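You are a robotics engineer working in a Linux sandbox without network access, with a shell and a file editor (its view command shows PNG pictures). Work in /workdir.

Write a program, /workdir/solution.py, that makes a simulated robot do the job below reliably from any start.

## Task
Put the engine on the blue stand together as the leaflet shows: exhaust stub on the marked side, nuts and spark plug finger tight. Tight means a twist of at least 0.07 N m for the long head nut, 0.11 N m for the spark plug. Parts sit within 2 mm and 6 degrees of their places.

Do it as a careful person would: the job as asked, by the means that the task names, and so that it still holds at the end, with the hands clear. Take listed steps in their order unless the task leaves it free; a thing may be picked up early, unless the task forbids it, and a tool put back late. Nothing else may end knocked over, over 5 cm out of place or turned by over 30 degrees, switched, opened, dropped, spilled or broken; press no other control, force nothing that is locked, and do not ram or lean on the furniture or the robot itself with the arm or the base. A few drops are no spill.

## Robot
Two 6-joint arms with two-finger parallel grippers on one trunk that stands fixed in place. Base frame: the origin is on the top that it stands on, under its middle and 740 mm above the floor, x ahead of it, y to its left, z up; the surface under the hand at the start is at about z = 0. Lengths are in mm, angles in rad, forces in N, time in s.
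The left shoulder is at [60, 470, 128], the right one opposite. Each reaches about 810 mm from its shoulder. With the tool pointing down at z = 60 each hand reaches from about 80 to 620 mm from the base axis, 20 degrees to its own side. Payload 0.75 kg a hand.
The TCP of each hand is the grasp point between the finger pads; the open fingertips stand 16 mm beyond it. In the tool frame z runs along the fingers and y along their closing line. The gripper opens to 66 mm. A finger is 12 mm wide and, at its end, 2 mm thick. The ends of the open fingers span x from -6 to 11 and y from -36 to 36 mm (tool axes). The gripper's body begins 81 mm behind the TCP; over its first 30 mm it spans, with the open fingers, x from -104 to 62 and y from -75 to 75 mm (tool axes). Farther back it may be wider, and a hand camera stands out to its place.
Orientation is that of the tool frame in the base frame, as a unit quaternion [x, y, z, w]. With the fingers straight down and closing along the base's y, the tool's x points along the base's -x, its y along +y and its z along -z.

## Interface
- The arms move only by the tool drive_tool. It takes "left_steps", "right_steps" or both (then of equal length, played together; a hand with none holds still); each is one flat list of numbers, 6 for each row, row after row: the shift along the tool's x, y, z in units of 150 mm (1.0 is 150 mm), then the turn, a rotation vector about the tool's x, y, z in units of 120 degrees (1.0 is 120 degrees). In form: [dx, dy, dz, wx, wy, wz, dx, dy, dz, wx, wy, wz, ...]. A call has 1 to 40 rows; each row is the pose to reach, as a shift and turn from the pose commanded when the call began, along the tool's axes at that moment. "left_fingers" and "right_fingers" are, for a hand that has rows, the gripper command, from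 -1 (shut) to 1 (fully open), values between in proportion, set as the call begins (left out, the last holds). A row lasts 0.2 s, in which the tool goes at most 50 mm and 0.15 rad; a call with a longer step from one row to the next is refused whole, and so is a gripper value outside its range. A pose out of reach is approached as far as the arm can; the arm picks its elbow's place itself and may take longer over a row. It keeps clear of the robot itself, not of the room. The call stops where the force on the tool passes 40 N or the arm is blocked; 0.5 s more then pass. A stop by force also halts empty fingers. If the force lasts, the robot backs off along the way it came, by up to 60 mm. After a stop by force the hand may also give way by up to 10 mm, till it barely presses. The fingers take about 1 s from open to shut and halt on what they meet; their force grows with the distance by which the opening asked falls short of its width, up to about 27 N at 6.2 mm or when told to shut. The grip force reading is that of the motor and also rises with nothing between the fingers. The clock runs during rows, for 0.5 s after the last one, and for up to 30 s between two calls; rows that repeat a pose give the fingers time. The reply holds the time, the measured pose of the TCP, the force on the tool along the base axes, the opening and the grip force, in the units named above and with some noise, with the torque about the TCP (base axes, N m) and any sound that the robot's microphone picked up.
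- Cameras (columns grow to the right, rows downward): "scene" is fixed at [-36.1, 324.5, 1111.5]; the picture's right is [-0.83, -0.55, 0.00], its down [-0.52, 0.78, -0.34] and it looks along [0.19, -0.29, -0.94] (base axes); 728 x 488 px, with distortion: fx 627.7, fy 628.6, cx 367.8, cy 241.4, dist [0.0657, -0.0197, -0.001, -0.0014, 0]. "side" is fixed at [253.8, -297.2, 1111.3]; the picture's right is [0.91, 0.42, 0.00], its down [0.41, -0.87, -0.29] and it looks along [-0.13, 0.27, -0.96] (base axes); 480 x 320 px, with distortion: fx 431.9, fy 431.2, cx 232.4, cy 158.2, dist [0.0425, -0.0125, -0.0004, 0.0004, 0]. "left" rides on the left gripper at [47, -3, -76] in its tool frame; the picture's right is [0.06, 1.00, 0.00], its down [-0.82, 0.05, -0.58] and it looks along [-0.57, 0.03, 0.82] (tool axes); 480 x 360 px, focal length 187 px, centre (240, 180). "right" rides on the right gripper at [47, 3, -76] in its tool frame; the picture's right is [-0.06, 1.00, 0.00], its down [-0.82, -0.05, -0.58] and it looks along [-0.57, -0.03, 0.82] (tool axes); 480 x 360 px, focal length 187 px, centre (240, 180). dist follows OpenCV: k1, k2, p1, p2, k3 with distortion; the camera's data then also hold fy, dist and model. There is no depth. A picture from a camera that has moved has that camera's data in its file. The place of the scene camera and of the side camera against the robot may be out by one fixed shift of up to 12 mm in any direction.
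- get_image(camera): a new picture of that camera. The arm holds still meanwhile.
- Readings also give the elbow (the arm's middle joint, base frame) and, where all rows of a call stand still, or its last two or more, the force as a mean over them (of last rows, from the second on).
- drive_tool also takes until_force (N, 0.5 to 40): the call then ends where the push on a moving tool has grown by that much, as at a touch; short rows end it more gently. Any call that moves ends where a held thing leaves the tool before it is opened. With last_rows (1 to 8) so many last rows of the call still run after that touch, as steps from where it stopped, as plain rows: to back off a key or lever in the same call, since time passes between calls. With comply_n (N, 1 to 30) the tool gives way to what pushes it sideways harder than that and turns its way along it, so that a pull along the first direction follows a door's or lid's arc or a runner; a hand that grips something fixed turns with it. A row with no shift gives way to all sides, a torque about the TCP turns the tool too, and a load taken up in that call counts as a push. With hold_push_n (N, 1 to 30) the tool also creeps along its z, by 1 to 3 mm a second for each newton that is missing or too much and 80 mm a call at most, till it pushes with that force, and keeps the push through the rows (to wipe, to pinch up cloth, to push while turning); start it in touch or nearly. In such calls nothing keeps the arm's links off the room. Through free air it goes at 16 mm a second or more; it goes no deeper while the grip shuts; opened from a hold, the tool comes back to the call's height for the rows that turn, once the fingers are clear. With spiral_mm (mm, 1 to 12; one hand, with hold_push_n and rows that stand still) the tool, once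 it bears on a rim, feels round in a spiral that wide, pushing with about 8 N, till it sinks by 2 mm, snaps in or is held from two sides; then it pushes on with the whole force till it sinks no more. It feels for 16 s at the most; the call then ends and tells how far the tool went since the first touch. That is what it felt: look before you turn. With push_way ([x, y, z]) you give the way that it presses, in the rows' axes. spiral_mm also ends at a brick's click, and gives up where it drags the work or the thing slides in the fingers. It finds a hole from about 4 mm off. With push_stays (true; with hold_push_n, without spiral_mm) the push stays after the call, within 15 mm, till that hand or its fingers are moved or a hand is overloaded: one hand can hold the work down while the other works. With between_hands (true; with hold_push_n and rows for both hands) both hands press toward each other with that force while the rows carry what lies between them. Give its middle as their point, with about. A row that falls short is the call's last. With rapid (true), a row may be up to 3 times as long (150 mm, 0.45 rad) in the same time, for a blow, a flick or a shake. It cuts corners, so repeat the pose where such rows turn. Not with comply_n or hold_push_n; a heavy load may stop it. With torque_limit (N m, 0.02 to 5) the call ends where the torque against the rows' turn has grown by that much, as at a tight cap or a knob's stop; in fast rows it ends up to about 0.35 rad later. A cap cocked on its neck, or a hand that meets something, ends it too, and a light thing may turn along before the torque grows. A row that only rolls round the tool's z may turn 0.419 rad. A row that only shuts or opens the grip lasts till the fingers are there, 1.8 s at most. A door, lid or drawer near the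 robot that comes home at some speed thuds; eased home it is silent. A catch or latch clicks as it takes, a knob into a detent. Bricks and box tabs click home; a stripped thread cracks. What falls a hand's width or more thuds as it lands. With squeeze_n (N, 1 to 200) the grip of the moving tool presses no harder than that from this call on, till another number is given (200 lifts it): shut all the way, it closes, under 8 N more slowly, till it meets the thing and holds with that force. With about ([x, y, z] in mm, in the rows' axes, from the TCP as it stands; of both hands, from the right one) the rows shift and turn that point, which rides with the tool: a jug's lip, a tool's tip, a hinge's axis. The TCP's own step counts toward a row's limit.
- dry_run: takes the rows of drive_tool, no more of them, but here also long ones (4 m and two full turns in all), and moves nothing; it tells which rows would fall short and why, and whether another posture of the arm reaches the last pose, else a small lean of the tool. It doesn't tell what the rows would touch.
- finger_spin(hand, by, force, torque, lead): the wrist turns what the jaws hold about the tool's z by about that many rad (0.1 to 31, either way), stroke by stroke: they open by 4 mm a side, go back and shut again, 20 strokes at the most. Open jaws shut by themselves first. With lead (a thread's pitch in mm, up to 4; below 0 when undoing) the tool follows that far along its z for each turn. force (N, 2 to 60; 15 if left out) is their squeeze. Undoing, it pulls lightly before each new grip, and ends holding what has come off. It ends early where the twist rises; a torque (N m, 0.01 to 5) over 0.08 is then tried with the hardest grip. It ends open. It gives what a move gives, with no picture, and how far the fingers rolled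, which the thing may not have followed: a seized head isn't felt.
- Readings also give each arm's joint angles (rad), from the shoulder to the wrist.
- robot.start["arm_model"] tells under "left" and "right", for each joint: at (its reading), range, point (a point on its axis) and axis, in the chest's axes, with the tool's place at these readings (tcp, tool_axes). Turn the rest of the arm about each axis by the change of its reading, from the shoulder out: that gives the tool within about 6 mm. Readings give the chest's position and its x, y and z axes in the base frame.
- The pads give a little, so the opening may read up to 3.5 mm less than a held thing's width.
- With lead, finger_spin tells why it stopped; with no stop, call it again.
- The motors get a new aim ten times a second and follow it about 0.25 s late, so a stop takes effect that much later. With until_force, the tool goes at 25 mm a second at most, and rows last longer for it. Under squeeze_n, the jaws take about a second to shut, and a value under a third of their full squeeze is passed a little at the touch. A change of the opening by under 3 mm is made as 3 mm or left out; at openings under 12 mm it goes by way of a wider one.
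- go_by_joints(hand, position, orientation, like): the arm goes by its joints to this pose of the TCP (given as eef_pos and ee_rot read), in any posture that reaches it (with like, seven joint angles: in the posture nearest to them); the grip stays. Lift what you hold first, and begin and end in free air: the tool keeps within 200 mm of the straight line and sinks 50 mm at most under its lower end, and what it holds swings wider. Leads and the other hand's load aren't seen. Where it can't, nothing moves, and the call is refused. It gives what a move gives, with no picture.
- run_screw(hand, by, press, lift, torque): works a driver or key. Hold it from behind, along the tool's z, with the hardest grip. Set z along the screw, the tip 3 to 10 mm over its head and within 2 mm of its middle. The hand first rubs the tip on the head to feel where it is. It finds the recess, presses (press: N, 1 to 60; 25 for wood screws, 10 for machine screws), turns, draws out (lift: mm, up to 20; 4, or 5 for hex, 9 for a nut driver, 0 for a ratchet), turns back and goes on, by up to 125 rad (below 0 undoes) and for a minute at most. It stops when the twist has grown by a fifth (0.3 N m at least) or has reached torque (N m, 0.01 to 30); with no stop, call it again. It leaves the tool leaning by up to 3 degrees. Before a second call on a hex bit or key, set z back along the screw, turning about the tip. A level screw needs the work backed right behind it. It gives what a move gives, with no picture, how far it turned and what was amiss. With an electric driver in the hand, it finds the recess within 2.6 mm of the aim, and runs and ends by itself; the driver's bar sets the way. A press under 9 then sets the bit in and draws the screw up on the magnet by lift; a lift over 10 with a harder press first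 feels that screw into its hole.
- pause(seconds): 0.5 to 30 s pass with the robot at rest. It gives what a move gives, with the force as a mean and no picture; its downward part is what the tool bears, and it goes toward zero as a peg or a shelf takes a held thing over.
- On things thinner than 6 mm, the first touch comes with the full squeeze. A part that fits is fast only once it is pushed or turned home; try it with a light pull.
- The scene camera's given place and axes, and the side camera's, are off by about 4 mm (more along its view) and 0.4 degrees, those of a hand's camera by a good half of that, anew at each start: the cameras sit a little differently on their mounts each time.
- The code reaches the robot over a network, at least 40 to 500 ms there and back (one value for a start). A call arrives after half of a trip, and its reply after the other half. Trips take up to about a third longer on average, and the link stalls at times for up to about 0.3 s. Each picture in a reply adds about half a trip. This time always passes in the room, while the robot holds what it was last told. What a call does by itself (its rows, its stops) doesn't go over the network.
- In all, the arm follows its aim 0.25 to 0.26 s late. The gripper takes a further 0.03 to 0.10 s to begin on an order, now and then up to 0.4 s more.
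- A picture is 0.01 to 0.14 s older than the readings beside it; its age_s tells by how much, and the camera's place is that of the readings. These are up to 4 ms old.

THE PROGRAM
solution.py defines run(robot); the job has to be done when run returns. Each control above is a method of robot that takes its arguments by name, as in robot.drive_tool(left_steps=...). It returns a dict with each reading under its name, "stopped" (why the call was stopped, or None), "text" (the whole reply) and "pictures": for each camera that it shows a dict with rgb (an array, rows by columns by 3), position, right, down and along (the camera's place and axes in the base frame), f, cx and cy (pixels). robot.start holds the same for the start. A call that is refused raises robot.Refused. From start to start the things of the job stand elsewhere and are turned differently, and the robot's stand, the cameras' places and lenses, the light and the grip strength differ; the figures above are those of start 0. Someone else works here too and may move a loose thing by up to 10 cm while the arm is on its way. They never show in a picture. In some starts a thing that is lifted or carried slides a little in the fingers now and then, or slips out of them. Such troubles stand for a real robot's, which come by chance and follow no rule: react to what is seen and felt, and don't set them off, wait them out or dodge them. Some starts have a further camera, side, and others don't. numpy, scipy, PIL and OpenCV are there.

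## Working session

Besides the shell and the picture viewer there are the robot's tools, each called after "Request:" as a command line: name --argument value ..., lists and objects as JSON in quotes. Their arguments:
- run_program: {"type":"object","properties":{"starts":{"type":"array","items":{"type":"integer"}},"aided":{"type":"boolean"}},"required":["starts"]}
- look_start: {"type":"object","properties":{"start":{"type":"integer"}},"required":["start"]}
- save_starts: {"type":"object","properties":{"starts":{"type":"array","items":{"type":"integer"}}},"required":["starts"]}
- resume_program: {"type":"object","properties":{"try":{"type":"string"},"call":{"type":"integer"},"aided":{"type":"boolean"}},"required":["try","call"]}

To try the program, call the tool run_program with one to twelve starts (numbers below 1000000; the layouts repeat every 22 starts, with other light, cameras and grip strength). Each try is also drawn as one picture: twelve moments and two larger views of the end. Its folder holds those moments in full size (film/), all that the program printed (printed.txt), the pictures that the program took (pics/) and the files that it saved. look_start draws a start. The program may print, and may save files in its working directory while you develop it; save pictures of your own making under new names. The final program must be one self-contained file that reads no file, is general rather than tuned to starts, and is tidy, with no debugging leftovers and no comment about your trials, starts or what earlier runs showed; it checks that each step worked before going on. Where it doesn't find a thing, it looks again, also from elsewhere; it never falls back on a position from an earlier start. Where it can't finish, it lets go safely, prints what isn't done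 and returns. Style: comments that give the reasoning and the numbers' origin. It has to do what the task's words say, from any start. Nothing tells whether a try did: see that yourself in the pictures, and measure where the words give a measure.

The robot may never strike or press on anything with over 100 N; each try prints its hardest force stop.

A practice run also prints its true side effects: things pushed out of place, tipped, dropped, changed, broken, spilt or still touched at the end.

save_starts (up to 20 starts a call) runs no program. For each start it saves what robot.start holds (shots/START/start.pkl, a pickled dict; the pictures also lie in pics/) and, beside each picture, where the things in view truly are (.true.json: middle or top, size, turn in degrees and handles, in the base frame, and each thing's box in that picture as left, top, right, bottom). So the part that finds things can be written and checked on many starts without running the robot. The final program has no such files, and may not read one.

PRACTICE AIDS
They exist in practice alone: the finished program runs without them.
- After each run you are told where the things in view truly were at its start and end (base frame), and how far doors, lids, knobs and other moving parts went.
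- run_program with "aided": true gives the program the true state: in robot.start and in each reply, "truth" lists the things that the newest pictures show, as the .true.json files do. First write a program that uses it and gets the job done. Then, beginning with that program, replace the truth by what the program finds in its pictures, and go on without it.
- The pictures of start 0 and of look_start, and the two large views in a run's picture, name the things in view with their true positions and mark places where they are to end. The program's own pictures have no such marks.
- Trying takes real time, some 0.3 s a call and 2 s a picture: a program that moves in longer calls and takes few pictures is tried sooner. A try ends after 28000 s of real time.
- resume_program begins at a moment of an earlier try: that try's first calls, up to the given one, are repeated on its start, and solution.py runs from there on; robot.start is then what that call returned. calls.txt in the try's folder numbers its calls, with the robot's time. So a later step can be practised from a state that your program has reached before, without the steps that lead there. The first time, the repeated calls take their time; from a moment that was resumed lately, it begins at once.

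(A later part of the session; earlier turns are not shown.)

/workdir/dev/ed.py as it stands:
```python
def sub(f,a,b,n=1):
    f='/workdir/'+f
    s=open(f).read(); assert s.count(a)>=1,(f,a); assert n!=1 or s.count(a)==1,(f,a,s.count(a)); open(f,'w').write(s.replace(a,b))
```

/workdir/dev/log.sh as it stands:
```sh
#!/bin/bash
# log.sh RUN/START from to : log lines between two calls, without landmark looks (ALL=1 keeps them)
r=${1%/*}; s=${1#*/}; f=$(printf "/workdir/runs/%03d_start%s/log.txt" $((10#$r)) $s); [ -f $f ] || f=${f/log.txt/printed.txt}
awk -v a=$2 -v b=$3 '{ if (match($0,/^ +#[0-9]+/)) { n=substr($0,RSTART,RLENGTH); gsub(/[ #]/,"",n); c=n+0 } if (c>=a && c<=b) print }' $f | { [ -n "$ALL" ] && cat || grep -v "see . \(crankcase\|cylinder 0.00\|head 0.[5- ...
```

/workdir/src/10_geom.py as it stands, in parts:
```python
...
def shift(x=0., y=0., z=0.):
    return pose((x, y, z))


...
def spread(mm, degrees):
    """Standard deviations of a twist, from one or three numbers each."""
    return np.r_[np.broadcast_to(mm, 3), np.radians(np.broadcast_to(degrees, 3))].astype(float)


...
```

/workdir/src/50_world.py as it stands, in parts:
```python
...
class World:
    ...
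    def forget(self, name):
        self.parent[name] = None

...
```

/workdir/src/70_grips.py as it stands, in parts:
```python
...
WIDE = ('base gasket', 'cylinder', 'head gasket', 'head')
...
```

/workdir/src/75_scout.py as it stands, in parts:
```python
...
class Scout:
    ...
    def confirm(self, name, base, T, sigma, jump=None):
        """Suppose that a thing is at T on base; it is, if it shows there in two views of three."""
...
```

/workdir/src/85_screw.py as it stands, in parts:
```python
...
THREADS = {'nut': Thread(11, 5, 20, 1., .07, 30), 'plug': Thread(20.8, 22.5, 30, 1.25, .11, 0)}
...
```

```bash
cd /workdir; ls; wc -l src/*.py; cat src/90_job.py
```

```text
dev
pics
runs
shots
solution.py
src
start0
v
    91 src/10_geom.py
   121 src/20_shape.py
   287 src/25_parts.py
   256 src/30_view.py
   181 src/40_arm.py
   243 src/50_world.py
   123 src/60_hand.py
   254 src/70_grips.py
   129 src/72_blots.py
   265 src/75_scout.py
   281 src/80_fit.py
   217 src/85_screw.py
   201 src/90_job.py
  2649 total


# ------------------------------------------------------------------ the job

class Job:
    """Works through the leaflet; after any trouble it takes stock and goes on from there."""

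    def __init__(self, robot):
        self.robot = robot
        self.world = World({side: Arm(robot, side) for side in SIDES})
        self.hands = {side: Hand(self.world, side) for side in SIDES}
        self.scout = Scout(robot, self.world, self.hands)
        self.calibrated, self.fitted, self.tight = set(), {}, set()
        self.homes, self.lost, self.failed = {}, {}, []
        self.failures, self.attempts = collections.Counter(), collections.Counter()

    def use(self, hand):
        """Clear the other arm away; with both at home, check that nothing has been moved."""
        if any(other.away() for other in self.hands.values() if other is not hand):
            self.scout.compare(self.scout.overview())

    def calibrate(self, hand):
        self.use(hand)
        self.scout.calibrate(hand)
        self.calibrated.add(hand.side)

    def plans(self, names, seats, grips=GRIPS):
        for hand, name in itertools.product(self.hands.values(), names if seats else ()):
            for grip in grips[kind(name)]:
                yield from Planner(hand, name, seats, grip).plans()

    def merit(self, plan):
        """Grips that have failed before count less."""
        return plan.merit - 1.5 * sum((old.name, old.hand) == (plan.name, plan.hand) and gap(old.hold, plan.hold)[1] < 25
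                                      for old in self.failed)

    def best(self, names, seat):
        return max(self.plans(names, [seat]), key=self.merit, default=None)

    def detour(self, name, goals, grips, least=-math.inf):
        """The best plan that lays a part on the bench, so that a next one of more than the least merit brings it to a goal."""
        world, place = self.world, self.world.where(name)
        plans = sorted(self.plans([name], bench_seats(world, name), grips), key=self.merit, reverse=True)
        kept, tried = (world.parent[name], world.value[name]), set()
        try:
            for plan in plans:
                if plan.seat not in tried and len(tried) < 250:
                    tried.add(plan.seat)
                    world.parent[name], world.value[name] = 'bench', fallen(kind(name), plan.place)
                    if grips is TURNS and lean(plan.place) < 45 or any(self.merit(onward) > least for onward in self.plans([name], goals, grips)):
                        return plan
        finally:
            world.parent[name], world.value[name] = kept
        # From upside down, any quarter turn helps.
        return next((plan for plan in plans if lean(plan.place) < lean(place) - 45), None)

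    def rescue(self, name, seat):
        """If no one grip brings a part to its seat, it goes by way of its old place or of the bench."""
        world = self.world
        if name in TURNS and lean(world.where(name)) > 30:
            return self.detour(name, [goal for goal in bench_seats(world, name) if lean(goal.place) < 45], TURNS)
        for goal in [seat] if name in TURNS else [seat, self.homes[name]]:
            plan = self.best([name], goal)
            if not plan and seat.kind in LENGTHS and lean(world.where(name)) > 45:
                world.put(name, 'bench', world.where(name) @ shift(0, 0, LENGTHS[seat.kind]) @ FLIPPED, spread(1.5, 3))
                plan = self.best([name], goal)
            if plan and self.merit(plan) == plan.merit:
                return plan
        plan = self.best([name], seat)
        return self.detour(name, [seat], GRIPS, plan.merit if plan else -math.inf) or plan

    def plan(self, seat):
        """What lies astray goes first."""
        world = self.world
        waiting = [name for name in world.things() if kind(name) == seat.kind and name not in self.fitted.values()]
        for name in waiting:
            home = self.homes.setdefault(name, present_seat(world, name))
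            if name in TURNS or world.parent[name] != home.base or max(gap(world.value[name], home.place)) > 15:
                if plan := self.rescue(name, seat):
                    return plan
        return self.best([name for name in waiting if lean(world.where(name)) < 30], seat)

    def fit(self, seat):
        world = self.world
        if seat.kind == 'cylinder' and world.parent['cylinder'] == 'bench' and lean(world.where('cylinder')) < 30:
            self.scout.orient()
        plan = self.plan(seat)
        if plan is None:
            raise Trouble(f'no hand reaches both the {seat.kind} and its place')
        trace('plan', plan.name, plan.hand.side, plan.seat.base, plan.place[:3, 3], 'lean %.0f drop %.1f merit %.2f slant %.0f %.0f' % (lean(plan.place), plan.drop, plan.merit, lean(world.where(plan.name) @ plan.hold @ DOWN), lean(plan.place @ plan.hold @ DOWN)), plan.grip.spot)
        self.use(plan.hand)
        fitting = Fitting(plan)
        try:
            sure = fitting.run()
        except Trouble as trouble:
            # A part that has been moved, or has slipped, tells nothing against the usual grip.
            if fitting.stray or fitting.tumbled or fitting.botched or not isinstance(trouble, Lost):
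                self.failed.append(plan)
            raise
        if plan.seat.base == 'bench':
            spot = apply(world.where(plan.name), body(seat.kind)[1]) * (1, 1, 0)
            if not (sure := self.scout.inspect(plan.name, spot)):
                self.lost[plan.name] = spot[:2]
        if not sure:
            raise Lost(plan.name)
        if plan.seat is seat:
            self.fitted[seat] = plan.name

    def lies_at(self, name, seat):
        """Whether a part has fallen into a seat or, if it is a wide one, onto the studs' tops."""
        sigma = spread((.6, .6, 1.5), (1, 1, 17 if seat.kind in THREADS else 1))
        return (self.scout.confirm(name, seat.base, shift(0, 0, seat.loose) @ seat.place, sigma, spread((.7, .7, 7), (4, 4, 2)))
                or name in WIDE and seat.base == 'crankcase' and self.scout.confirm(
                    name, seat.base, shift(0, 0, seat.entry) @ seat.place, spread((7, 7, 1), (1.5, 1.5, 8)), spread((4, 4, 4), (9, 9, 4))))

    def find(self, name):
        """A part that left the fingers near a seat is sought there first, then by its colour, then in the other seats."""
        world, scout = self.world, self.scout
        if kind(name) not in PAINT or name not in self.lost:
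            return scout.search(name)
        step = next((step for step in STEPS if any(seat not in self.fitted for seat in step)), [])
        seats = [seat for seat in step if seat.kind == kind(name) and seat not in self.fitted]

        def way(seat):
            return math.dist(self.lost[name], (world.where(seat.base) @ seat.place)[:2, 3])

        # Only a small part bounces far.
        seats = [seat for seat in seats if way(seat) < 100] if name in STANDING else sorted([*seats, self.homes[name]], key=way)
        if not (any(self.lies_at(name, seat) for seat in seats if way(seat) < 60) or scout.hunt(name, self.lost[name])
                or any(self.lies_at(name, seat) for seat in seats if way(seat) >= 60)):
            if name not in STANDING:
                raise Lost(name)
            scout.search(name)
        del self.lost[name]
        for seat in seats:
            T = inv(world.where(seat.base) @ seat.place) @ world.where(name)
            square = abs(wrap(heading(T), GRIPS[seat.kind][0].period)) < 8 and lean(T) < 25
            # What hangs on its studs is taken again if it is heavy; else the next part pushes it home.
            if square and math.hypot(*T[:2, 3]) < 4 and T[2, 3] < (2.5 if name in STANDING else seat.entry - 1):
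                if world.parent[name] != seat.base:
                    world.put(name, seat.base, shift(0, 0, seat.loose) @ seat.place, spread(1, (1, 1, 17)))
                self.fitted.update({seat: name} if seat in step else {})

    def screw(self, seat):
        screwing = Screwing(self.world, self.hands.values(), self.fitted[seat], seat)
        trace('stance', screwing.hand.side, round(lean(screwing.slant)), screwing.first, screwing.last)
        self.use(screwing.hand)
        screwing.run()
        self.tight.add(seat)

    def tasks(self):
        """What is still to do, in order: words, action, and what it acts on."""
        for name in dict.fromkeys([*STANDING, *self.lost]):
            # The leaflet matters only as a thing to keep off.
            if not self.world.known(name) and not (name == 'leaflet' and self.failures[name]):
                yield f'find the {kind(name)}', self.find, name
        for side, hand in self.hands.items():
            if side not in self.calibrated:
                yield f'look at the engine with the {side} hand', self.calibrate, hand
        for step in STEPS:
            yield from ((f'put on a {seat.kind}', self.fit, seat) for seat in step if seat not in self.fitted)
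            yield from ((f'tighten a {seat.kind}', self.screw, seat) for seat in step if seat.kind in THREADS and seat not in self.tight)

    def take_stock(self, trouble):
        """Let go, rise clear, and strike out what can no longer be relied on."""
        world = self.world
        gone = [trouble.name] if isinstance(trouble, Lost) else []
        for name in gone + [name for side in SIDES for name in world.carried_by(side)]:
            if world.known(name):
                self.lost[name] = world.where(name)[:2, 3]
            world.forget(name)
            self.fitted = {seat: other for seat, other in self.fitted.items() if other != name}
        for hand in self.hands.values():
            if hand.away():
                hand.arm.fingers(max(20, hand.arm.width + 8 * hand.arm.gripping()), relax=True)
                hand.back_off()

    def work(self):
        while task := next(self.tasks(), None):
            words, action, what = task
            try:
                action(what)
            except (Trouble, self.robot.Refused) as trouble:
                print(f'Could not {words}: {trouble}.')
                self.take_stock(trouble)
                self.failures[what] += 1
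            self.attempts[what] += 1
            # Setting a tumbled part upright takes several rounds, and it may slip more than once.
            if self.failures[what] > (2 if action == self.find else 5) or self.attempts[what] > 12:
                break


def run(robot):
    job = Job(robot)
    job.scout.survey()
    job.work()
    for hand in job.hands.values():
        with contextlib.suppress(Trouble, robot.Refused):
            hand.go_home()
    left = [words for words, _, _ in job.tasks()]
    print('Not done: ' + '; '.join(left) + '.' if left else 'The engine is together.')
```

```bash
cd /workdir; cat src/75_scout.py
```

```text
# ------------------------------------------------------------------ finding things

BENCH = ((-50, 560), (-560, 560))
# For each thing that stands on the bench: the level of its origin, the turns to try first (half of
# them are ruled out by symmetry; the leaflet faces its reader), and the share of its edges that has
# to be found, which lies over what other things and shadows reach.
STANDING = {'crankcase': (DECK, (-45, 45), .5), 'board': (0, (-180, 180), .5), 'rest': (0, (-180, 0), .6),
            'cylinder': (0, (-180, 0), .6), 'head': (0, (-180, 0), .48), 'leaflet': (0, (-135, -45), .5)}


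def enough(name):
    """The share of a part's edges that proves it in a near view. An empty boss has rings much like a washer's."""
    return .53 if kind(name) == 'washer' else .43


class Scout:
    """Finds the things on the bench, and finds them again when they have been moved."""

    def __init__(self, robot, world, hands):
        self.robot, self.world, self.hands = robot, world, hands
        self.fixed = [name for name in robot.start['pictures'] if name not in SIDES]
        self.shares, self.hints = {}, []
        for base, load in (('board', ON_BOARD), ('rest', ON_REST)):
            for k, (part, T) in enumerate(load):
                world.put(f'{part} {k}' if base == 'board' else part, base, T, spread((.5, .5, .2), (.3, .3, 2)))

    def load(self, name):
        return [] if name == 'crankcase' else self.world.carried_by(name)

    def spot(self, name, camera, view, yaws):
        """Sweep one picture for a thing, and enter it in the world if it is there."""
        world, (z, _, sure) = self.world, STANDING[name]
        finds = view.sweep(world.where(camera), world.shape(name, self.load(name)), z, yaws, BENCH, world.covers(camera, [name]))
        for share, T in finds:
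            trace('   spot', name, camera, round(share, 2), T[:3, 3].round(), round(heading(T)))
            if share < sure:
                self.hints += [(share, T[:2, 3])] * int(share > sure - .2)
                break
            clash = distance(apply(inv(T), robot_shape().skin), stacked(SHAPES[name].solids)) < -15
            if all(lo < v < hi for v, (lo, hi) in zip(T[:2, 3], BENCH)) and not clash:
                world.put(name, 'bench', upright(*T[:2, 3], z, heading(T)), spread((15, 15, .5), (.2, .2, 3)))
                if name == 'rest' and self.green(0, camera, view) < self.green(1, camera, view):
                    world.nudge(name, spread(0, (0, 0, 180)))
                self.shares = {key: old for key, old in self.shares.items() if key[1] != name}
                return True
        return False

    def green(self, end, camera, view):
        """The rest looks the same both ways round, but the base gasket is green and the other copper."""
        band = [(a * x, b * y, .5) for x, y in ((28, 13), (13, 28)) for a in (1, -1) for b in (1, -1)]
        seen = inv(self.world.where(camera)) @ self.world.where('rest') @ ON_REST[end][1]
        rgb = sample(view.image, view.project(apply(seen, band))[None])[0]
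        return np.median(rgb[:, 1] - rgb[:, 0])

    def compare(self, views):
        """Fit all things in the fixed cameras' views; what shows far worse than before has been moved."""
        for (camera, view), name in itertools.product(views, STANDING):
            if self.world.known(name) and self.world.parent[name] == 'bench':
                share = self.world.see(view, camera, name, self.load(name), least=.5)
                before = self.shares.setdefault((camera, name), share)
                if before > .55 and share < .6 * before and name != 'crankcase':
                    raise Lost(name)

    def clear_for(self, hand):
        for other in self.hands.values():
            if other is not hand:
                other.go_home()

    def overview(self):
        for hand in self.hands.values():
            hand.go_home()
        return [(name + ' camera', View(self.robot.get_image(camera=name)['pictures'][name])) for name in self.fixed]

    def tour(self):
        """Views of a hand camera from high up: first over what nearly matched, since it may be half hidden, then all over."""
        hints = [spot for _, spot in sorted(self.hints, key=lambda hint: -hint[0])[:2]]
        for x, y in hints + [(250, 0), (130, 250), (130, -250), (380, 330), (380, -330), (460, 0)]:
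            for hand in list(self.hands.values())[::1 if y > 0 else -1]:
                # With the fingertips at 280 mm the hand passes over all things, even unknown ones.
                if high := [q for q in hand.viewpoints((x, y, 0), 430, 40) if links(hand.side, q)[1][2, 3] > 296]:
                    self.clear_for(hand)
                    hand.travel(high[0])
                    hand.snap()
                    yield hand.camera, hand.view
                    break

    def search(self, name):
        """Look anew, with the fixed cameras and then from the hands."""
        self.world.forget(name)
        views, self.hints = self.overview(), []
        for camera, view in itertools.chain(views, self.tour()):
            if self.spot(name, camera, view, (-180, 180) if name == 'crankcase' else STANDING[name][1]):
                return self.compare(views)
        raise Lost(name)

    def visit(self, name, distances=(150, 190, 240), over=0.):
        """Take the hands to where a thing should show best, one place after the other, well apart and over a height."""
        views = [(merit, hand, q) for hand in self.hands.values() for merit, q in hand.views_of(name, distances)
                 if links(hand.side, q)[1][2, 3] > over]
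        views, used = [view for view in views if view[0] > .08], []

        def wrist(hand, q):
            return apply(links(hand.side, q)[1], (0, 0, -HAND))

        def worth(view):
            """A view from elsewhere tells the depth."""
            return view[0] + min([.3] + [math.dist(wrist(*view[1:]), old) / 500 for old in used])

        while views:
            _, hand, q = max(views, key=worth)
            views = [view for view in views if view[1] is not hand or abs(view[2] - q).max() > 30]
            self.clear_for(hand)
            if hand.room().route(hand.arm.q, q) is not None:
                used.append(wrist(hand, q))
                hand.travel(q)
                yield hand

    def coloured(self, name, hand):
        """How much of a part has its own colour in a hand's picture. An empty seat has edges much like the part's."""
        points = apply(inv(self.world.where(hand.camera)) @ self.world.where(name), body(kind(name))[0])
        points = points[hand.view.shown(points, self.world.covers(hand.camera, [name]))]
        return np.mean(sample(hand.view.unpainted(PAINT[kind(name)]), hand.view.project(points)[None]) < 1.5) if len(points) else 0

    def confirm(self, name, base, T, sigma, jump=None):
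        """Suppose that a thing is at T on base; it is, if it shows there in two views of three."""
        self.world.put(name, base, T, sigma)
        shares = []
        for hand in itertools.islice(self.visit(name), 3):
            shares.append(hand.look(name, base, least=enough(name), jump=jump) * (self.coloured(name, hand) > .3))
            trace('   confirm', name, base, shares, self.world.where(name)[:3, 3])
            if sum(share >= enough(name) for share in shares) == 2:
                return True
            if max(shares) < .2 or len(shares) == 2 and max(shares) < enough(name):
                break
        self.world.forget(name)
        return False

    def orient(self):
        """From afar the cylinder looks the same both ways round, so look for the stub at one end, then at the other."""
        world, best = self.world, [0., 0.]
        for end in (0, 1):
            world.put('stub', 'cylinder', STUB, spread(.5, .5))
            for hand in itertools.islice(self.visit('stub', over=125), 3):
                best[end] = max(best[end], hand.look('stub', 'cylinder'))
                trace('   stub', end, best)
                # The bare bench beside the fins reaches 0.4.
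                if best[end] > .55:
                    break
            world.forget('stub')
            if best[end] > max(.55 * (1 - end), best[1 - end]):
                return
            world.put('cylinder', 'bench', world.where('cylinder') @ turn('z', 180), spread((4, 4, .5), (.2, .2, 3)))

    def blots(self, name, camera, view):
        """The patches of a part's colour, and of about its size, that no known thing accounts for."""
        world, part, place = self.world, kind(name), self.world.where(camera)
        paint, radius, back = PAINT[part], body(part)[2], inv(place)
        # Below row 160, a hand's picture shows mostly the gripper.
        uv = np.argwhere(view.paints[paint][:160 if camera.split()[0] in SIDES else None])[:, ::-1]
        rays = view.rays(np.vstack([uv, (0, 0)]))[:-1]
        backs = [other for other in world.things() if kind(other) in ('board', 'rest')
                 or paint not in ('grey', 'black') and other != 'leaflet' and PAINT.get(kind(other)) != paint]
        alike = world.covers(camera, [name, *backs]) + trim_shape().placed(back @ world.where('crankcase')) * (paint == 'brass')
        # A gasket's glints and fringes come in all colours.
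        for gasket in {'base gasket', 'head gasket'}.intersection(world.things()) - {name}:
            alike += card_shape().placed(back @ world.where(gasket))
        far = place[2, 3] / np.maximum(-rays @ place[2, :3], 1e-3)
        far = np.minimum(far, depth(rays, [planes for other in backs for planes in world.shape(other).placed(back @ world.where(other))]))
        spots = apply(place, rays * far[:, None])
        keep = ((spots[:, :2] > np.min(BENCH, 1)) & (spots[:, :2] < np.max(BENCH, 1))).all(1)
        keep[keep] = np.isinf(depth(rays[keep], alike, -4 if camera.split()[0] in SIDES else -9))
        uv, spots = uv[keep], spots[keep]
        mask = np.zeros(view.size[::-1], np.uint8)
        mask[uv[:, 1], uv[:, 0]] = 1
        # Thin streaks are grain or fringes, unless the part itself is thin in the picture.
        if radius > 20:
            mask = cv2.morphologyEx(mask, cv2.MORPH_OPEN, np.ones((2, 2)), anchor=(0, 0))
        labels = cv2.connectedComponents(cv2.dilate(mask, np.ones((3, 3))))[1][uv[:, 1], uv[:, 0]]
        covers = world.covers(camera, [name])
        blots = [Blot(view, place, covers, part, uv[labels == k], spots[labels == k]) for k in set(labels) - {0}]
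        # Past the bench's ends, scraps of the grey floor and wall would pass for a small part.
        return [blot for blot in blots if .15 < blot.area < 5 and (blot.reach < 1.7 or paint != 'black')
                and (name in TUMBLED or abs(blot.spot[1]) < BENCH[1][1] - 40)]

    def inspect(self, name, spot):
        """Look at a spot from three sides; if the part lies there, enter it in the world."""
        world, blots = self.world, []
        _, middle, radius = body(kind(name))
        world.put(name, 'bench', upright(*spot) @ shift(*-middle[:2]), spread(1, 1))
        # The fingertips keep over the part however it lies.
        for count, hand in enumerate(self.visit(name, np.array((130, 170, 220)) + 1.5 * radius, spot[2] + 2 * radius + 30)):
            hand.look('crankcase')
            blot = min(self.blots(name, hand.camera, hand.view), key=lambda blot: blot.passes(spot), default=None)
            blots += [blot] if blot and blot.passes(spot) < radius + 20 else []
            # Glare can take the colour out of one view.
            if len(blots) == 3 or count > (3 if blots else 0):
                break
        T, sure = (reckon_large if name in TUMBLED else reckon_small)(blots) if blots else (None, False)
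        trace('   inspect', name, spot, len(blots), sure, T is not None and (apply(T, middle), lean(T)))
        if not sure:
            world.forget(name)
            return False
        # Pictures tell a height worst; a part that seems to be within 6 mm of a top lies on it.
        height = world.height(name, apply(T, SHAPES[kind(name)].skin))
        T = shift(0, 0, -height * (height < 6)) @ T
        if name in STANDING and lean(T) < 7 and T[2, 3] < 6:
            world.put(name, 'bench', upright(*T[:2, 3], 0, heading(T)), spread((7, 7, .5), (.2, .2, 3)))
        else:
            world.put(name, 'bench', T, scatter(spread((5, 5, .7), 4) if radius > 20 else spread((2, 2, .7), (1, 1, 8)), inv(T) @ pose(apply(T, middle))))
        hand.see(name)
        return True

    def outlooks(self, name, middle):
        """Views of the fixed cameras, then of the hands, in rings round a spot."""
        yield from self.overview()
        for radius, count in ((0, 1), (150, 5), (330, 8)):
            for way in np.arange(count) * 360 / count:
                x, y = np.clip(apply(upright(*middle, 0, way), (radius, 0, 0))[:2], np.min(BENCH, 1) + 50, np.max(BENCH, 1) - 80)
                self.world.put(name, 'bench', upright(x, y), spread(1, 1))
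                hand = next(self.visit(name, (250, 300), 140), None)
                self.world.forget(name)
                if hand:
                    hand.look('crankcase')
                    yield hand.camera, hand.view

    def hunt(self, name, middle):
        """Look for a dropped part by its colour; whole patches near where it fell go first."""
        def doubt(blot):
            return math.dist(blot.spot[:2], middle) - 400 * min(blot.area, .8)

        tried = []
        for camera, view in self.outlooks(name, middle):
            for blot in sorted(self.blots(name, camera, view), key=doubt)[:3]:
                trace('   blot', name, camera, blot.spot)
                if all(math.dist(blot.spot, spot) > 20 for spot in tried):
                    tried.append(blot.spot)
                    if self.inspect(name, blot.spot):
                        return True
        return False

    def survey(self):
        pictures = self.robot.start['pictures']
        views = [(name + ' camera', View(pictures[name])) for name in self.fixed]
        for camera, view in views:
            self.world.put(camera, 'bench', view.place, spread(8, .4))
        near = [(hand.camera, hand.view) for hand in self.hands.values()]
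        for name, (_, yaws, _) in STANDING.items():
            # From afar, the leaflet's four plain edges are easily taken for the room's.
            any(self.spot(name, camera, view, yaws) for camera, view in (near + views if name == 'leaflet' else views + near))
        self.compare(views)

    def calibrate(self, hand):
        """Look at the crankcase from several sides, each time from nearer, to learn the joints' offsets."""
        used, shares = [hand.home], []
        for far in (260, 200, 170, 220, 190):
            spots = hand.viewpoints(apply(self.world.where('crankcase'), (0, 0, 50)), far, (far - 100) / 3)
            if spots:
                used.append(max(spots, key=lambda q: min(50, min(abs(q - u)[3:].max() for u in used)) - .1 * abs(q - hand.arm.q).max()))
                hand.travel(used[-1])
                shares.append(hand.look('crankcase'))
            if sum(share > .5 for share in shares) == 3:
                return
        raise Lost('crankcase')
```

```bash
cd /workdir; grep -n "confirm(" src/*.py; grep -n "Seat\b\|loose" src/25_parts.py | head -30; cat dev/build.py; grep -n "confirm" runs/039_start2*/log.txt | head -60
```

```text
src/75_scout.py:126:    def confirm(self, name, base, T, sigma, jump=None):
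src/90_job.py:112:        return (self.scout.confirm(name, seat.base, shift(0, 0, seat.loose) @ seat.place, sigma, spread((.7, .7, 7), (4, 4, 2)))
src/90_job.py:113:                or name in WIDE and seat.base == 'crankcase' and self.scout.confirm(
5:# Every loose part has its origin in the middle of its underside.
"""build.py [final | exp.py [mark.pkl]]"""
import sys,glob,pickle,zlib,base64
src=''.join(open(f).read() for f in sorted(glob.glob('/workdir/src/*.py')))
if sys.argv[1]=='final':
    src=''.join(l for l in src.splitlines(True) if not l.lstrip().startswith('trace('))
else:
    src+=open('/workdir/dev/hooks.py').read()
    if len(sys.argv)>2:
        m=pickle.load(open(sys.argv[2],'rb')); b=pickle.load(open('/workdir/shots/0/start.pkl','rb')); b.pop('pictures'); m['base']=b
        src+='\nBLOB=%r\n'%base64.b64encode(zlib.compress(pickle.dumps(m))).decode()
        print('resume at call',m['calls'])
    src+='\n'+open(sys.argv[1]).read()
open('/workdir/solution.py','w').write(src)
compile(src,'solution.py','exec')
runs/039_start201/log.txt:409:   confirm washer 3 board [np.float64(0.0)] [ 127.76 -235.63   20.53]
runs/039_start201/log.txt:466:   confirm washer 3 crankcase [np.float64(0.3028670460172494)] [229.52  45.23 209.56]
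runs/039_start201/log.txt:472:   confirm washer 3 crankcase [np.float64(0.3028670460172494), np.float64(0.22854816529775843)] [229.48  45.16 209.55]
runs/039_start201/log.txt:478:   confirm washer 3 crankcase [np.float64(0.2713916938662801)] [228.92  -2.91 209.43]
runs/039_start201/log.txt:484:   confirm washer 3 crankcase [np.float64(0.2713916938662801), np.float64(0.2163726169391829)] [228.92  -2.94 209.43]
runs/039_start201/log.txt:490:   confirm washer 3 crankcase [np.float64(0.2532161237178551)] [181.46  45.57 209.51]
runs/039_start201/log.txt:497:   confirm washer 3 crankcase [np.float64(0.2532161237178551), np.float64(0.349571661698257)] [181.51  45.55 209.52]
runs/039_start201/log.txt:783:   confirm washer 3 crankcase [np.float64(0.350806639909266)] [181.32  -2.54 209.48]
runs/039_start201/log.txt:789:   confirm washer 3 crankcase [np.float64(0.350806639909266), np.float64(0.375281239348976)] [181.33  -2.61 209.44]
runs/039_start201/log.txt:793:   confirm washer 3 board [np.float64(0.0)] [ 127.98 -235.75   20.53]
runs/039_start204/log.txt:543:   confirm washer 2 board [np.float64(0.0)] [ 263.77 -146.68   20.46]
runs/039_start204/log.txt:794:   confirm washer 2 crankcase [np.float64(0.3308654820702014)] [221.51  -5.38 209.6 ]
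runs/039_start204/log.txt:801:   confirm washer 2 crankcase [np.float64(0.3308654820702014), np.float64(0.4440761559999073)] [221.5   -5.38 209.6 ]
runs/039_start204/log.txt:807:   confirm washer 2 crankcase [np.float64(0.3852707551395539)] [173.51  -4.83 209.6 ]
runs/039_start204/log.txt:813:   confirm washer 2 crankcase [np.float64(0.3852707551395539), np.float64(0.39755159990425765)] [173.49  -4.72 209.57]
runs/039_start204/log.txt:819:   confirm washer 2 crankcase [np.float64(0.2882323705810611)] [222.01  42.72 209.61]
runs/039_start204/log.txt:825:   confirm washer 2 crankcase [np.float64(0.2882323705810611), np.float64(0.44780278745353047)] [221.99  42.78 209.58]
runs/039_start204/log.txt:831:   confirm washer 2 crankcase [np.float64(0.2868661985863378)] [173.99  43.28 209.58]
runs/039_start204/log.txt:837:   confirm washer 2 crankcase [np.float64(0.2868661985863378), np.float64(0.5155606302683912)] [173.98  43.31 209.57]
runs/039_start204/log.txt:1807:   confirm nut 8 crankcase [np.float64(0.0)] [221.35  -5.69 216.44]
runs/039_start206/log.txt:577:   confirm washer 3 board [np.float64(0.0)] [ 255.77 -283.97   21.03]
runs/039_start206/log.txt:787:   confirm nut 6 board [np.float64(0.0)] [ 325.14 -272.66   11.96]
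runs/039_start210/log.txt:524:   confirm washer 4 crankcase [np.float64(0.4469302682575415)] [220.8   -4.08 209.82]
runs/039_start210/log.txt:530:   confirm washer 4 crankcase [np.float64(0.4469302682575415), np.float64(0.4451187070736964)] [220.84  -4.06 209.82]
runs/039_start210/log.txt:536:   confirm washer 4 crankcase [np.float64(0.4168867479077737)] [172.83  -3.93 209.76]
runs/039_start210/log.txt:542:   confirm washer 4 crankcase [np.float64(0.4168867479077737), np.float64(0.4220534747713834)] [172.9   -3.95 209.73]
runs/039_start210/log.txt:1102:   confirm plug 10 crankcase [np.float64(0.5463501308371258)] [197.26  19.9  187.84]
runs/039_start210/log.txt:1108:   confirm plug 10 crankcase [np.float64(0.5463501308371258), np.float64(0.3573002281857388)] [197.27  19.91 187.83]
runs/039_start210/log.txt:1115:   confirm plug 10 crankcase [np.float64(0.5463501308371258), np.float64(0.3573002281857388), np.float64(0.48428070047515154)] [196.72  20.35 186.41]
runs/039_start221/log.txt:731:   confirm nut 7 crankcase [np.float64(0.0)] [219.67  43.98 217.28]
runs/039_start221/log.txt:737:   confirm nut 7 crankcase [np.float64(0.0)] [219.35  -4.02 217.33]
runs/039_start221/log.txt:792:   confirm nut 7 crankcase [np.float64(0.0)] [171.49  44.28 217.35]
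runs/039_start221/log.txt:798:   confirm nut 7 crankcase [np.float64(0.0)] [171.17  -3.72 217.39]
runs/039_start221/log.txt:802:   confirm nut 7 board [np.float64(0.0)] [ 100.24 -183.63   11.23]
runs/039_start222/log.txt:850:   confirm washer 3 board [np.float64(0.0)] [ 134.95 -185.21   19.72]
runs/039_start222/log.txt:856:   confirm washer 3 crankcase [np.float64(0.3086682445598861)] [227.08  -4.89 209.39]
runs/039_start222/log.txt:863:   confirm washer 3 crankcase [np.float64(0.3086682445598861), np.float64(0.36251756748164643)] [227.07  -4.89 209.39]
runs/039_start222/log.txt:869:   confirm washer 3 crankcase [np.float64(0.34557876006652116)] [179.07  -4.87 209.45]
runs/039_start222/log.txt:875:   confirm washer 3 crankcase [np.float64(0.34557876006652116), np.float64(0.4036087401498505)] [179.07  -4.89 209.46]
runs/039_start222/log.txt:881:   confirm washer 3 crankcase [np.float64(0.2911074331012156)] [179.11  43.09 209.54]
runs/039_start222/log.txt:887:   confirm washer 3 crankcase [np.float64(0.2911074331012156), np.float64(0.45897420575193065)] [179.12  43.08 209.54]
```

```bash
cd /workdir; bash dev/log.sh 39/221 1000 1200 | cut -c1-220 | head -120
```

```text
(no output)
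```

```bash
cd /workdir; PYTHONPATH=dev python3 - <<'E'
from ed import sub
sub('src/90_job.py','''        sigma = spread((.6, .6, 1.5), (1, 1, 17 if seat.kind in THREADS else 1))
        return (self.scout.confirm(name, seat.base, shift(0, 0, seat.loose) @ seat.place, sigma, spread((.7, .7, 7), (4, 4, 2)))
                or name in WIDE and seat.base == 'crankcase' and self.scout.confirm(
                    name, seat.base, shift(0, 0, seat.entry) @ seat.place, spread((7, 7, 1), (1.5, 1.5, 8)), spread((4, 4, 4), (9, 9, 4))))
''','''        guesses = [(seat.loose, spread((.6, .6, 1.5), (1, 1, 17 if seat.kind in THREADS else 1)), spread((.7, .7, 7), (4, 4, 2)))]
        if name in WIDE and seat.base == 'crankcase':
            guesses.append((seat.entry, spread((7, 7, 1), (1.5, 1.5, 8)), spread((4, 4, 4), (9, 9, 4))))
        for height, sigma, jump in guesses:
            if self.scout.confirm(name, seat.base, shift(0, 0, height) @ seat.place, sigma, jump):
                # A fit that has sunk into the seat has caught the edges of something else.
                if self.world.value[name][2, 3] > seat.place[2, 3] - 5:
                    return True
                self.world.forget(name)
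        return False
''')
E
cat dev/log.sh; sed -n 1000,1200p runs/039_start221/log.txt | cut -c1-200 | grep -v "^ *see\|^ *look" | head -130
```

```text
#!/bin/bash
# log.sh RUN/START from to : log lines between two calls, without landmark looks (ALL=1 keeps them)
r=${1%/*}; s=${1#*/}; f=$(printf "/workdir/runs/%03d_start%s/log.txt" $((10#$r)) $s); [ -f $f ] || f=${f/log.txt/printed.txt}
awk -v a=$2 -v b=$3 '{ if (match($0,/^ +#[0-9]+/)) { n=substr($0,RSTART,RLENGTH); gsub(/[ #]/,"",n); c=n+0 } if (c>=a && c<=b) print }' $f | { [ -n "$ALL" ] && cat || grep -v "see . \(crankcase\|cylinder 0.00\|head 0.[5-9]\|board+ 0.[5-9]\|rest+* 0.[5-9]\|leaflet\)"; } | grep -v '^ *\(File\|~\|\^\|raise\|return\|action\)' | sed 's/  */ /g; s/\[ /[/g; s/ \]/]/g; s/; the commanded pose is now the measured one//' | { [ -n "$DQ" ] && cat || sed 's/ dq \[[^]]*\]//'; } | cut -c1-${W:-150}
    raise Lost(self.name) from None

   #506 t1000 r fingers 20.0 -> 20.0 force 0.1 moved [-0.2 -0.2  0.2]
== mark find plug 10 call 506 t 1000.4 real 2162 cpu 290 02:54:24
   #508 t1008 r n28 by [  75.4 -177.6   58.6] miss [-2.2 -0.6 -0.1] dq [ 0.2  -0.3   0.29 -0.03  0.17 -0.04] F [2.4 1.8 2.8]
   blot plug 10 scene camera [ 231.36 -185.98    0.  ]
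   #512 t1018 l n27 by [ -66.1  -619.07 -185.9 ] miss [-6.6  -2.63  3.6 ] dq [ 0.6  -0.26 -0.03  0.14 -0.24  0.3 ] F [-1.4  2.2 -0.1]
   #513 see l cylinder 0.00 moved [0. 0. 0. 0. 0. 0.]
   #513 see l head 0.00 moved [0. 0. 0. 0. 0. 0.]
   #513 see l crankcase 0.00 moved [0. 0. 0. 0. 0. 0.]
   #515 t1026 l n30 by [ 71.9 621.8 182.6] miss [-0.8 -0.9 -0.1] dq [ 0.4  -0.    0.03 -0.23  0.21  0.33] F [2.2 0.  1.8]
   #516 t1029 r n8 by [ -36.68  136.44 -180.13] miss [-0.02 -1.14 -1.07] dq [-0.26  0.    0.16  0.35  0.03 -0.07] F [0.6 0.2 1.8]
   #517 see r cylinder 0.38 moved [0. 0. 0. 0. 0. 0.]
   #517 see r head 0.00 moved [0. 0. 0. 0. 0. 0.]
   #517 see r crankcase 0.73 moved [ 1.11 -0.96 -1.52 -0.24 -0.1  -0.09]
   #518 t1034 r n14 by [ 21.98 -58.46 -19.78] miss [-0.38  0.06 -0.42] dq [ 0.31 -0.08 -0.08 -0.51 -0.21  0.43] F [ 1.2  1.2 -0.1]
   #519 see r cylinder 0.59 moved [-0.12  0.16  0.43  0.02  0.04 -0.02]
   #519 see r head 0.58 moved [-0.02  0.17  0.12 -0.    0.01 -0.02]
   #519 see r crankcase 0.37 moved [0. 0. 0. 0. 0. 0.]
   reckon agreed 0.97 edges 0.49
   inspect plug 10 [ 231.36 -185.98    0.  ] 3 True (array([ 224.83, -191.52,   12.  ]), 92.97044397661271)
   #519 see r plug 10 0.61 moved [ 1.64 -0.7  -1.26 -0.95 -2.77  1.78]
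== inspected plug 10 True [ 223.59 -191.1    11.66] lean 90 truth ([228.0, -190.0, 10.0], 'tilt', 90, 'yaw', -117.0, 'z', [-5.0, 26.0], 'back', 0) call 519
== found plug 10 bench [ 223.59 -191.1    11.66] lean 90 truth ([228.0, -190.0, 10.0], 'tilt', 90, 'yaw', -117.0, 'z', [-5.0, 26.0], 'back', 0) call 519
== mark fit plug 14 call 519 t 1033.9 real 2210 cpu 298 02:55:13
plan plug 10 right crankcase [ 0.   0.  79.5] lean 0 drop 6.5 merit 3.44 slant 2 90 (0, 0, 27)
   #520 t1040 r fingers 30.8 -> 31.0 force 0.0 moved [-0.1 -0.5  0. ]
   #522 t1047 r n25 by [-30.07  65.01 -10.55] miss [-0.03 -0.11  0.45] dq [-0.02  0.02 -0.12  0.03  0.22 -0.19] F [-0.9 -3.3 -0.6]
   #523 see r plug 10 0.64 moved [ 0.03  0.33 -1.07  0.16  0.06  0.5 ]
   #524 t1050 r n7 by [ -0.72   0.18 -65.42] miss [-1.18  1.02 -0.68] dq [ 0.1   0.1   0.02  0.33 -0.18  0.06] F [-0.6  0.1  1.3]
   #525 see r plug 10 0.64 moved [ 0.03  0.45 -0.72  0.03  0.09 -0.  ]
   #526 t1053 r n9 by [  0.71  -0.7  -25.18] miss [-0.11  0.4   0.18] dq [ 0.06 -0.05  0.03 -0.02 -0.11  0.11] F [1.7 0.8 0.6]
   #527 see r plug 10 0.57 moved [ 0.42  0.49 -0.01  0.13 -0.05  0.22]
take miss [ 0.31 -0.05  3.66]
   #528 t1055 r fingers 0.0 -> 22.6 force 33.0 moved [-0.8 -1.2 -0.8]
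   #529 see r plug 10 0.58 moved [-0.77 -1.22 -0.05  0.09  0.    1.48]
== taken plug 10 pinch 22.6 [ 221.98 -191.04   11.63] lean 90 truth ([227.0, -191.0, 10.0], 'tilt', 90, 'yaw', -117.0, 'z', [-5.0, 26.0], 'back', 0) call 529
   #530 t1058 r n5 by [-0.04  0.16 39.92] miss [-0.16 -0.66  0.18] dq [-0.01 -0.13  0.13 -0.04  0.   -0.2 ] F [ 0.2 -1.  -2.6]
   #531 see r crankcase 0.42 moved [ 0.09  0.44  0.86  0.15 -0.06  0.01]
   #531 see r cylinder 0.00 moved [0. 0. 0. 0. 0. 0.]
   #531 see r head 0.00 moved [0. 0. 0. 0. 0. 0.]
   #531 see r plug 10 0.57 moved [-0.16  0.18 -0.02  0.14  0.08  0.22]
replan [ 0.4   0.24  4.63  2.2  -0.33 -0.25] 6.5
   #533 t1070 r n35 by [-12.42 204.86 209.88] miss [-0.98 -0.46 -3.08] dq [ 0.06 -0.02  0.18 -0.71 -0.09  0.08] F [-0.2  0.   0.2]
   #534 see r crankcase 0.23 moved [0. 0. 0. 0. 0. 0.]
   #534 see r cylinder 0.00 moved [0. 0. 0. 0. 0. 0.]
   #534 see r head 0.31 moved [0. 0. 0. 0. 0. 0.]
   #534 see r plug 10 0.53 moved [-0.06 -0.01  0.34 -0.24 -0.03 -0.27]
   #535 t1073 r n2 by [  0.74   0.19 -15.87] miss [-0.24  0.21  2.27] dq [ 0.04 -0.06 -0.25  0.15  0.11  0.09] F [ 0.7 -1.   3.8]
   #536 t1075 r n3 by [  0.2   -0.26 -10.93] miss [-1.    0.16  0.63] dq [ 0.11  0.05 -0.11  0.1   0.17 -0.01] F [-1.1 -0.7  1.1]
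   #537 see r crankcase 0.00 moved [0. 0. 0. 0. 0. 0.]
   #537 see r cylinder 0.90 moved [-0.6  -0.15  1.71 -0.    0.23 -0.02]
   #537 see r head 0.44 moved [-0.27 -0.53 -0.36 -0.06 -0.03  0.04]
   #537 see r plug 10 0.57 moved [-0.03  0.02  0.07  0.    0.07 -0.03]
over [-0.37 -0.31  3.85]
   #538 t1080 r n11 by [  0.37   0.22 -10.05] miss [-0.57 -0.02  8.05] dq [ 0.05 -0.57 -0.36  0.47  0.14 -0.09] F [ 0.7 -1.3  7.7]
   #539 see r crankcase 0.00 moved [0. 0. 0. 0. 0. 0.]
   #539 see r cylinder 0.83 moved [-0.06  0.03 -0.02 -0.02 -0.02 -0.03]
   #539 see r head 0.47 moved [-0.07 -0.2  -0.18 -0.03 -0.02  0.02]
   #539 see r plug 10 0.67 moved [-0.02  0.05  0.1   0.04  0.04 -0.2 ]
after [-0.37  0.37  2.42] [ 0.7 -1.3  7.7]
   #540 t1087 r n17 by [  0.5    0.2  -11.04] miss [ 0.7  -1.1   9.54] dq [-0.14 -0.6  -0.64  0.32  0.46  0.17] F [-5.  -9.2  5.6]
   #541 see r crankcase 0.00 moved [0. 0. 0. 0. 0. 0.]
   #541 see r cylinder 0.81 moved [-0.07 -0.01  0.3  -0.01  0.01 -0.01]
   #541 see r head 0.34 moved [0. 0. 0. 0. 0. 0.]
   #541 see r plug 10 0.67 moved [-0.16  0.16  0.18  0.26  0.31 -0.06]
wiggle [ 0.98 -0.77 11.35] [-5.  -9.2  5.6]
   #542 t1094 r n17 by [ -0.68   1.14 -12.09] miss [ 0.48 -0.74 12.19] dq [-0.09 -0.68 -0.66  0.88  0.58 -0.19] F [-3.1 -6.8  8.4]
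   #543 see r crankcase 0.00 moved [0. 0. 0. 0. 0. 0.]
   #543 see r cylinder 0.76 moved [-0.03 -0.02  0.05 -0.01  0.   -0.  ]
   #543 see r head 0.24 moved [0. 0. 0. 0. 0. 0.]
   #543 see r plug 10 0.65 moved [-0.05  0.05  0.1   0.11  0.04  0.17]
wiggle [ 0.55  0.13 11.78] [-3.1 -6.8  8.4]
   #544 t1096 r n1 by [0.03 0.03 9.17] miss [-0.73  0.27 -2.57] dq [ 0.09  0.16 -0.03 -0.4  -0.06  0.07] F [-1.2 -0.8 -2.5]
pull 11.775798215512467 18.172941061421923 [-1.2 -0.8 -2.5]
   #545 t1098 r n1 by [0.31 0.46 5.48] miss [-0.01  0.24 -2.08] dq [ 0.02  0.1   0.1  -0.2  -0.14 -0.17] F [ 0.9 -0.3 -1.9]
   #546 t1099 r n3 by [-0.02 -0.27 -6.58] miss [-0.38 -0.23 -0.22] dq [ 0.01 -0.2   0.25 -0.13 -0.2   0.05] F [ 1.1 -0.4  1.4]
   #547 see r crankcase 0.00 moved [0. 0. 0. 0. 0. 0.]
   #547 see r cylinder 0.97 moved [-0.11 -0.09  0.42  0.    0.06  0.01]
   #547 see r head 0.43 moved [-0.03 -0.18 -0.12 -0.03 -0.02  0.02]
   #547 see r plug 10 0.67 moved [-0.06  0.09  0.13  0.12  0.13 -0.15]
over [-0.1  -0.36  4.27]
   #548 t1104 r n11 by [  0.17   0.21 -10.5 ] miss [-0.07 -0.11  7.7 ] dq [-0.   -0.49 -0.16  0.85  0.21 -0.31] F [-0.5 -2.2  8.5]
   #549 see r crankcase 0.00 moved [0. 0. 0. 0. 0. 0.]
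   #549 see r cylinder 0.81 moved [-0.   -0.   -0.09 -0.02 -0.03 -0.01]
   #549 see r head 0.35 moved [0. 0. 0. 0. 0. 0.]
   #549 see r plug 10 0.70 moved [ 0.01  0.01  0.02  0.03 -0.03  0.08]
after [-0.27  0.56  2.  ] [-0.5 -2.2  8.5]
   #550 t1111 r n17 by [  0.18   0.08 -10.54] miss [ 0.82 -0.58 10.14] dq [-0.11 -0.61 -0.6   0.59  0.38 -0.27] F [-2.  -5.3  7.4]
   #551 see r crankcase 0.00 moved [0. 0. 0. 0. 0. 0.]
   #551 see r cylinder 0.76 moved [-0.03 -0.01  0.09 -0.    0.01 -0.  ]
   #551 see r head 0.31 moved [0. 0. 0. 0. 0. 0.]
   #551 see r plug 10 0.66 moved [-0.11  0.02  0.07  0.06  0.21  0.02]
wiggle [ 1.08  0.18 12.08] [-2.  -5.3  7.4]
   #552 t1118 r n17 by [ -0.83   0.55 -12.75] miss [ 1.23 -0.85 12.65] dq [-0.17 -0.81 -0.52  0.95  0.43 -0.52] F [-0.5 -4.2  8.5]
   #553 see r crankcase 0.00 moved [0. 0. 0. 0. 0. 0.]
   #553 see r cylinder 0.67 moved [-0.05 -0.02  0.11 -0.    0.02 -0.  ]
   #553 see r head 0.27 moved [0. 0. 0. 0. 0. 0.]
   #553 see r plug 10 0.71 moved [-0.06  0.04  0.12  0.09  0.07  0.25]
wiggle [ 1.39  0.18 12.17] [-0.5 -4.2  8.5]
   #554 t1121 r n1 by [0.03 0.03 9.17] miss [-0.73 -0.33 -2.47] dq [ 0.04  0.08  0.26 -0.2  -0.   -0.3 ] F [-0.5 -0.3 -2.4]
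pull 12.170795851275003 18.72566587317867 [-0.5 -0.3 -2.4]
   #555 t1122 r n1 by [-0.44  1.18  4.99] miss [ 0.54  0.12 -2.69] dq [-0.04  0.36 -0.14 -0.17  0.15 -0.15] F [ 0.2 -1.1 -4.1]
   #556 t1124 r n3 by [-0.57 -0.15 -5.98] miss [ 0.27  0.25 -1.12] dq [-0.    0.19 -0.23 -0.2   0.06  0.23] F [-1.4 -1.9  2.3]
   #557 see r crankcase 0.00 moved [0. 0. 0. 0. 0. 0.]
   #557 see r cylinder 0.97 moved [-0.12 -0.01  0.28  0.    0.04 -0.01]
   #557 see r head 0.29 moved [0. 0. 0. 0. 0. 0.]
   #557 see r plug 10 0.60 moved [ 0.02  0.04  0.03  0.04  0.   -0.12]
over [0.18 0.09 3.31]
   #558 t1128 r n11 by [-0.22 -0.29 -9.52] miss [-0.18 -0.01  7.82] dq [ 0.01 -0.69 -0.    0.69 -0.08 -0.31] F [ 1.5 -0.6  6.4]
   #559 see r crankcase 0.00 moved [0. 0. 0. 0. 0. 0.]
   #559 see r cylinder 0.80 moved [-0.07 -0.01  0.2  -0.01  0.01 -0.01]
   #559 see r head 0.42 moved [-0.06 -0.05 -0.05  0.02  0.    0.  ]
   #559 see r plug 10 0.80 moved [ 0.02  0.04  0.02  0.08  0.   -0.09]
after [-0.18  0.54  1.83] [ 1.5 -0.6  6.4]
   #560 t1135 r n17 by [  0.2    0.06 -10.4 ] miss [ 0.6  -0.56 10.2 ] dq [-0.09 -0.6  -0.52  0.72  0.4  -0.16] F [-0.5 -5.3  6.4]
   #561 see r crankcase 0.00 moved [0. 0. 0. 0. 0. 0.]
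   #561 see r cylinder 0.53 moved [-0.   -0.02  0.01 -0.02 -0.01 -0.01]
   #561 see r head 0.45 moved [-0.01 -0.02 -0.02 -0.   -0.06 -0.01]
   #561 see r plug 10 0.70 moved [ 0.13 -0.03 -0.09 -0.07 -0.18 -0.05]
wiggle [ 0.53  0.18 12.13] [-0.5 -5.3  6.4]
   #562 t1142 r n17 by [ -0.56   0.62 -12.69] miss [ 0.96 -1.12 12.39] dq [-0.15 -0.62 -0.8   0.83  0.76 -0.13] F [-3.4 -7.5  7.7]
   #563 see r crankcase 0.00 moved [0. 0. 0. 0. 0. 0.]
   #563 see r cylinder 0.48 moved [ 0.03  0.01 -0.09  0.02 -0.02  0.  ]
   #563 see r head 0.48 moved [ 0.02 -0.03  0.06 -0.01 -0.01  0.01]
   #563 see r plug 10 0.69 moved [-0.03  0.03  0.04  0.06  0.08 -0.06]
wiggle [ 1.06 -0.26 11.92] [-3.4 -7.5  7.7]
   #564 t1144 r n1 by [0.03 0.03 9.17] miss [-0.73  0.07 -4.07] dq [ 0.08  0.3   0.05 -0.44  0.03 -0.23] F [-0.8 -2.6 -3.8]
pull 11.920299669318936 16.8497316812158 [-0.8 -2.6 -3.8]
   #565 t1145 r n1 by [-0.18  1.12  6.85] miss [ 0.38 -0.42 -3.25] dq [-0.06  0.29  0.19 -0.05  0.16 -0.55] F [-0.5 -1.9 -2.6]
```

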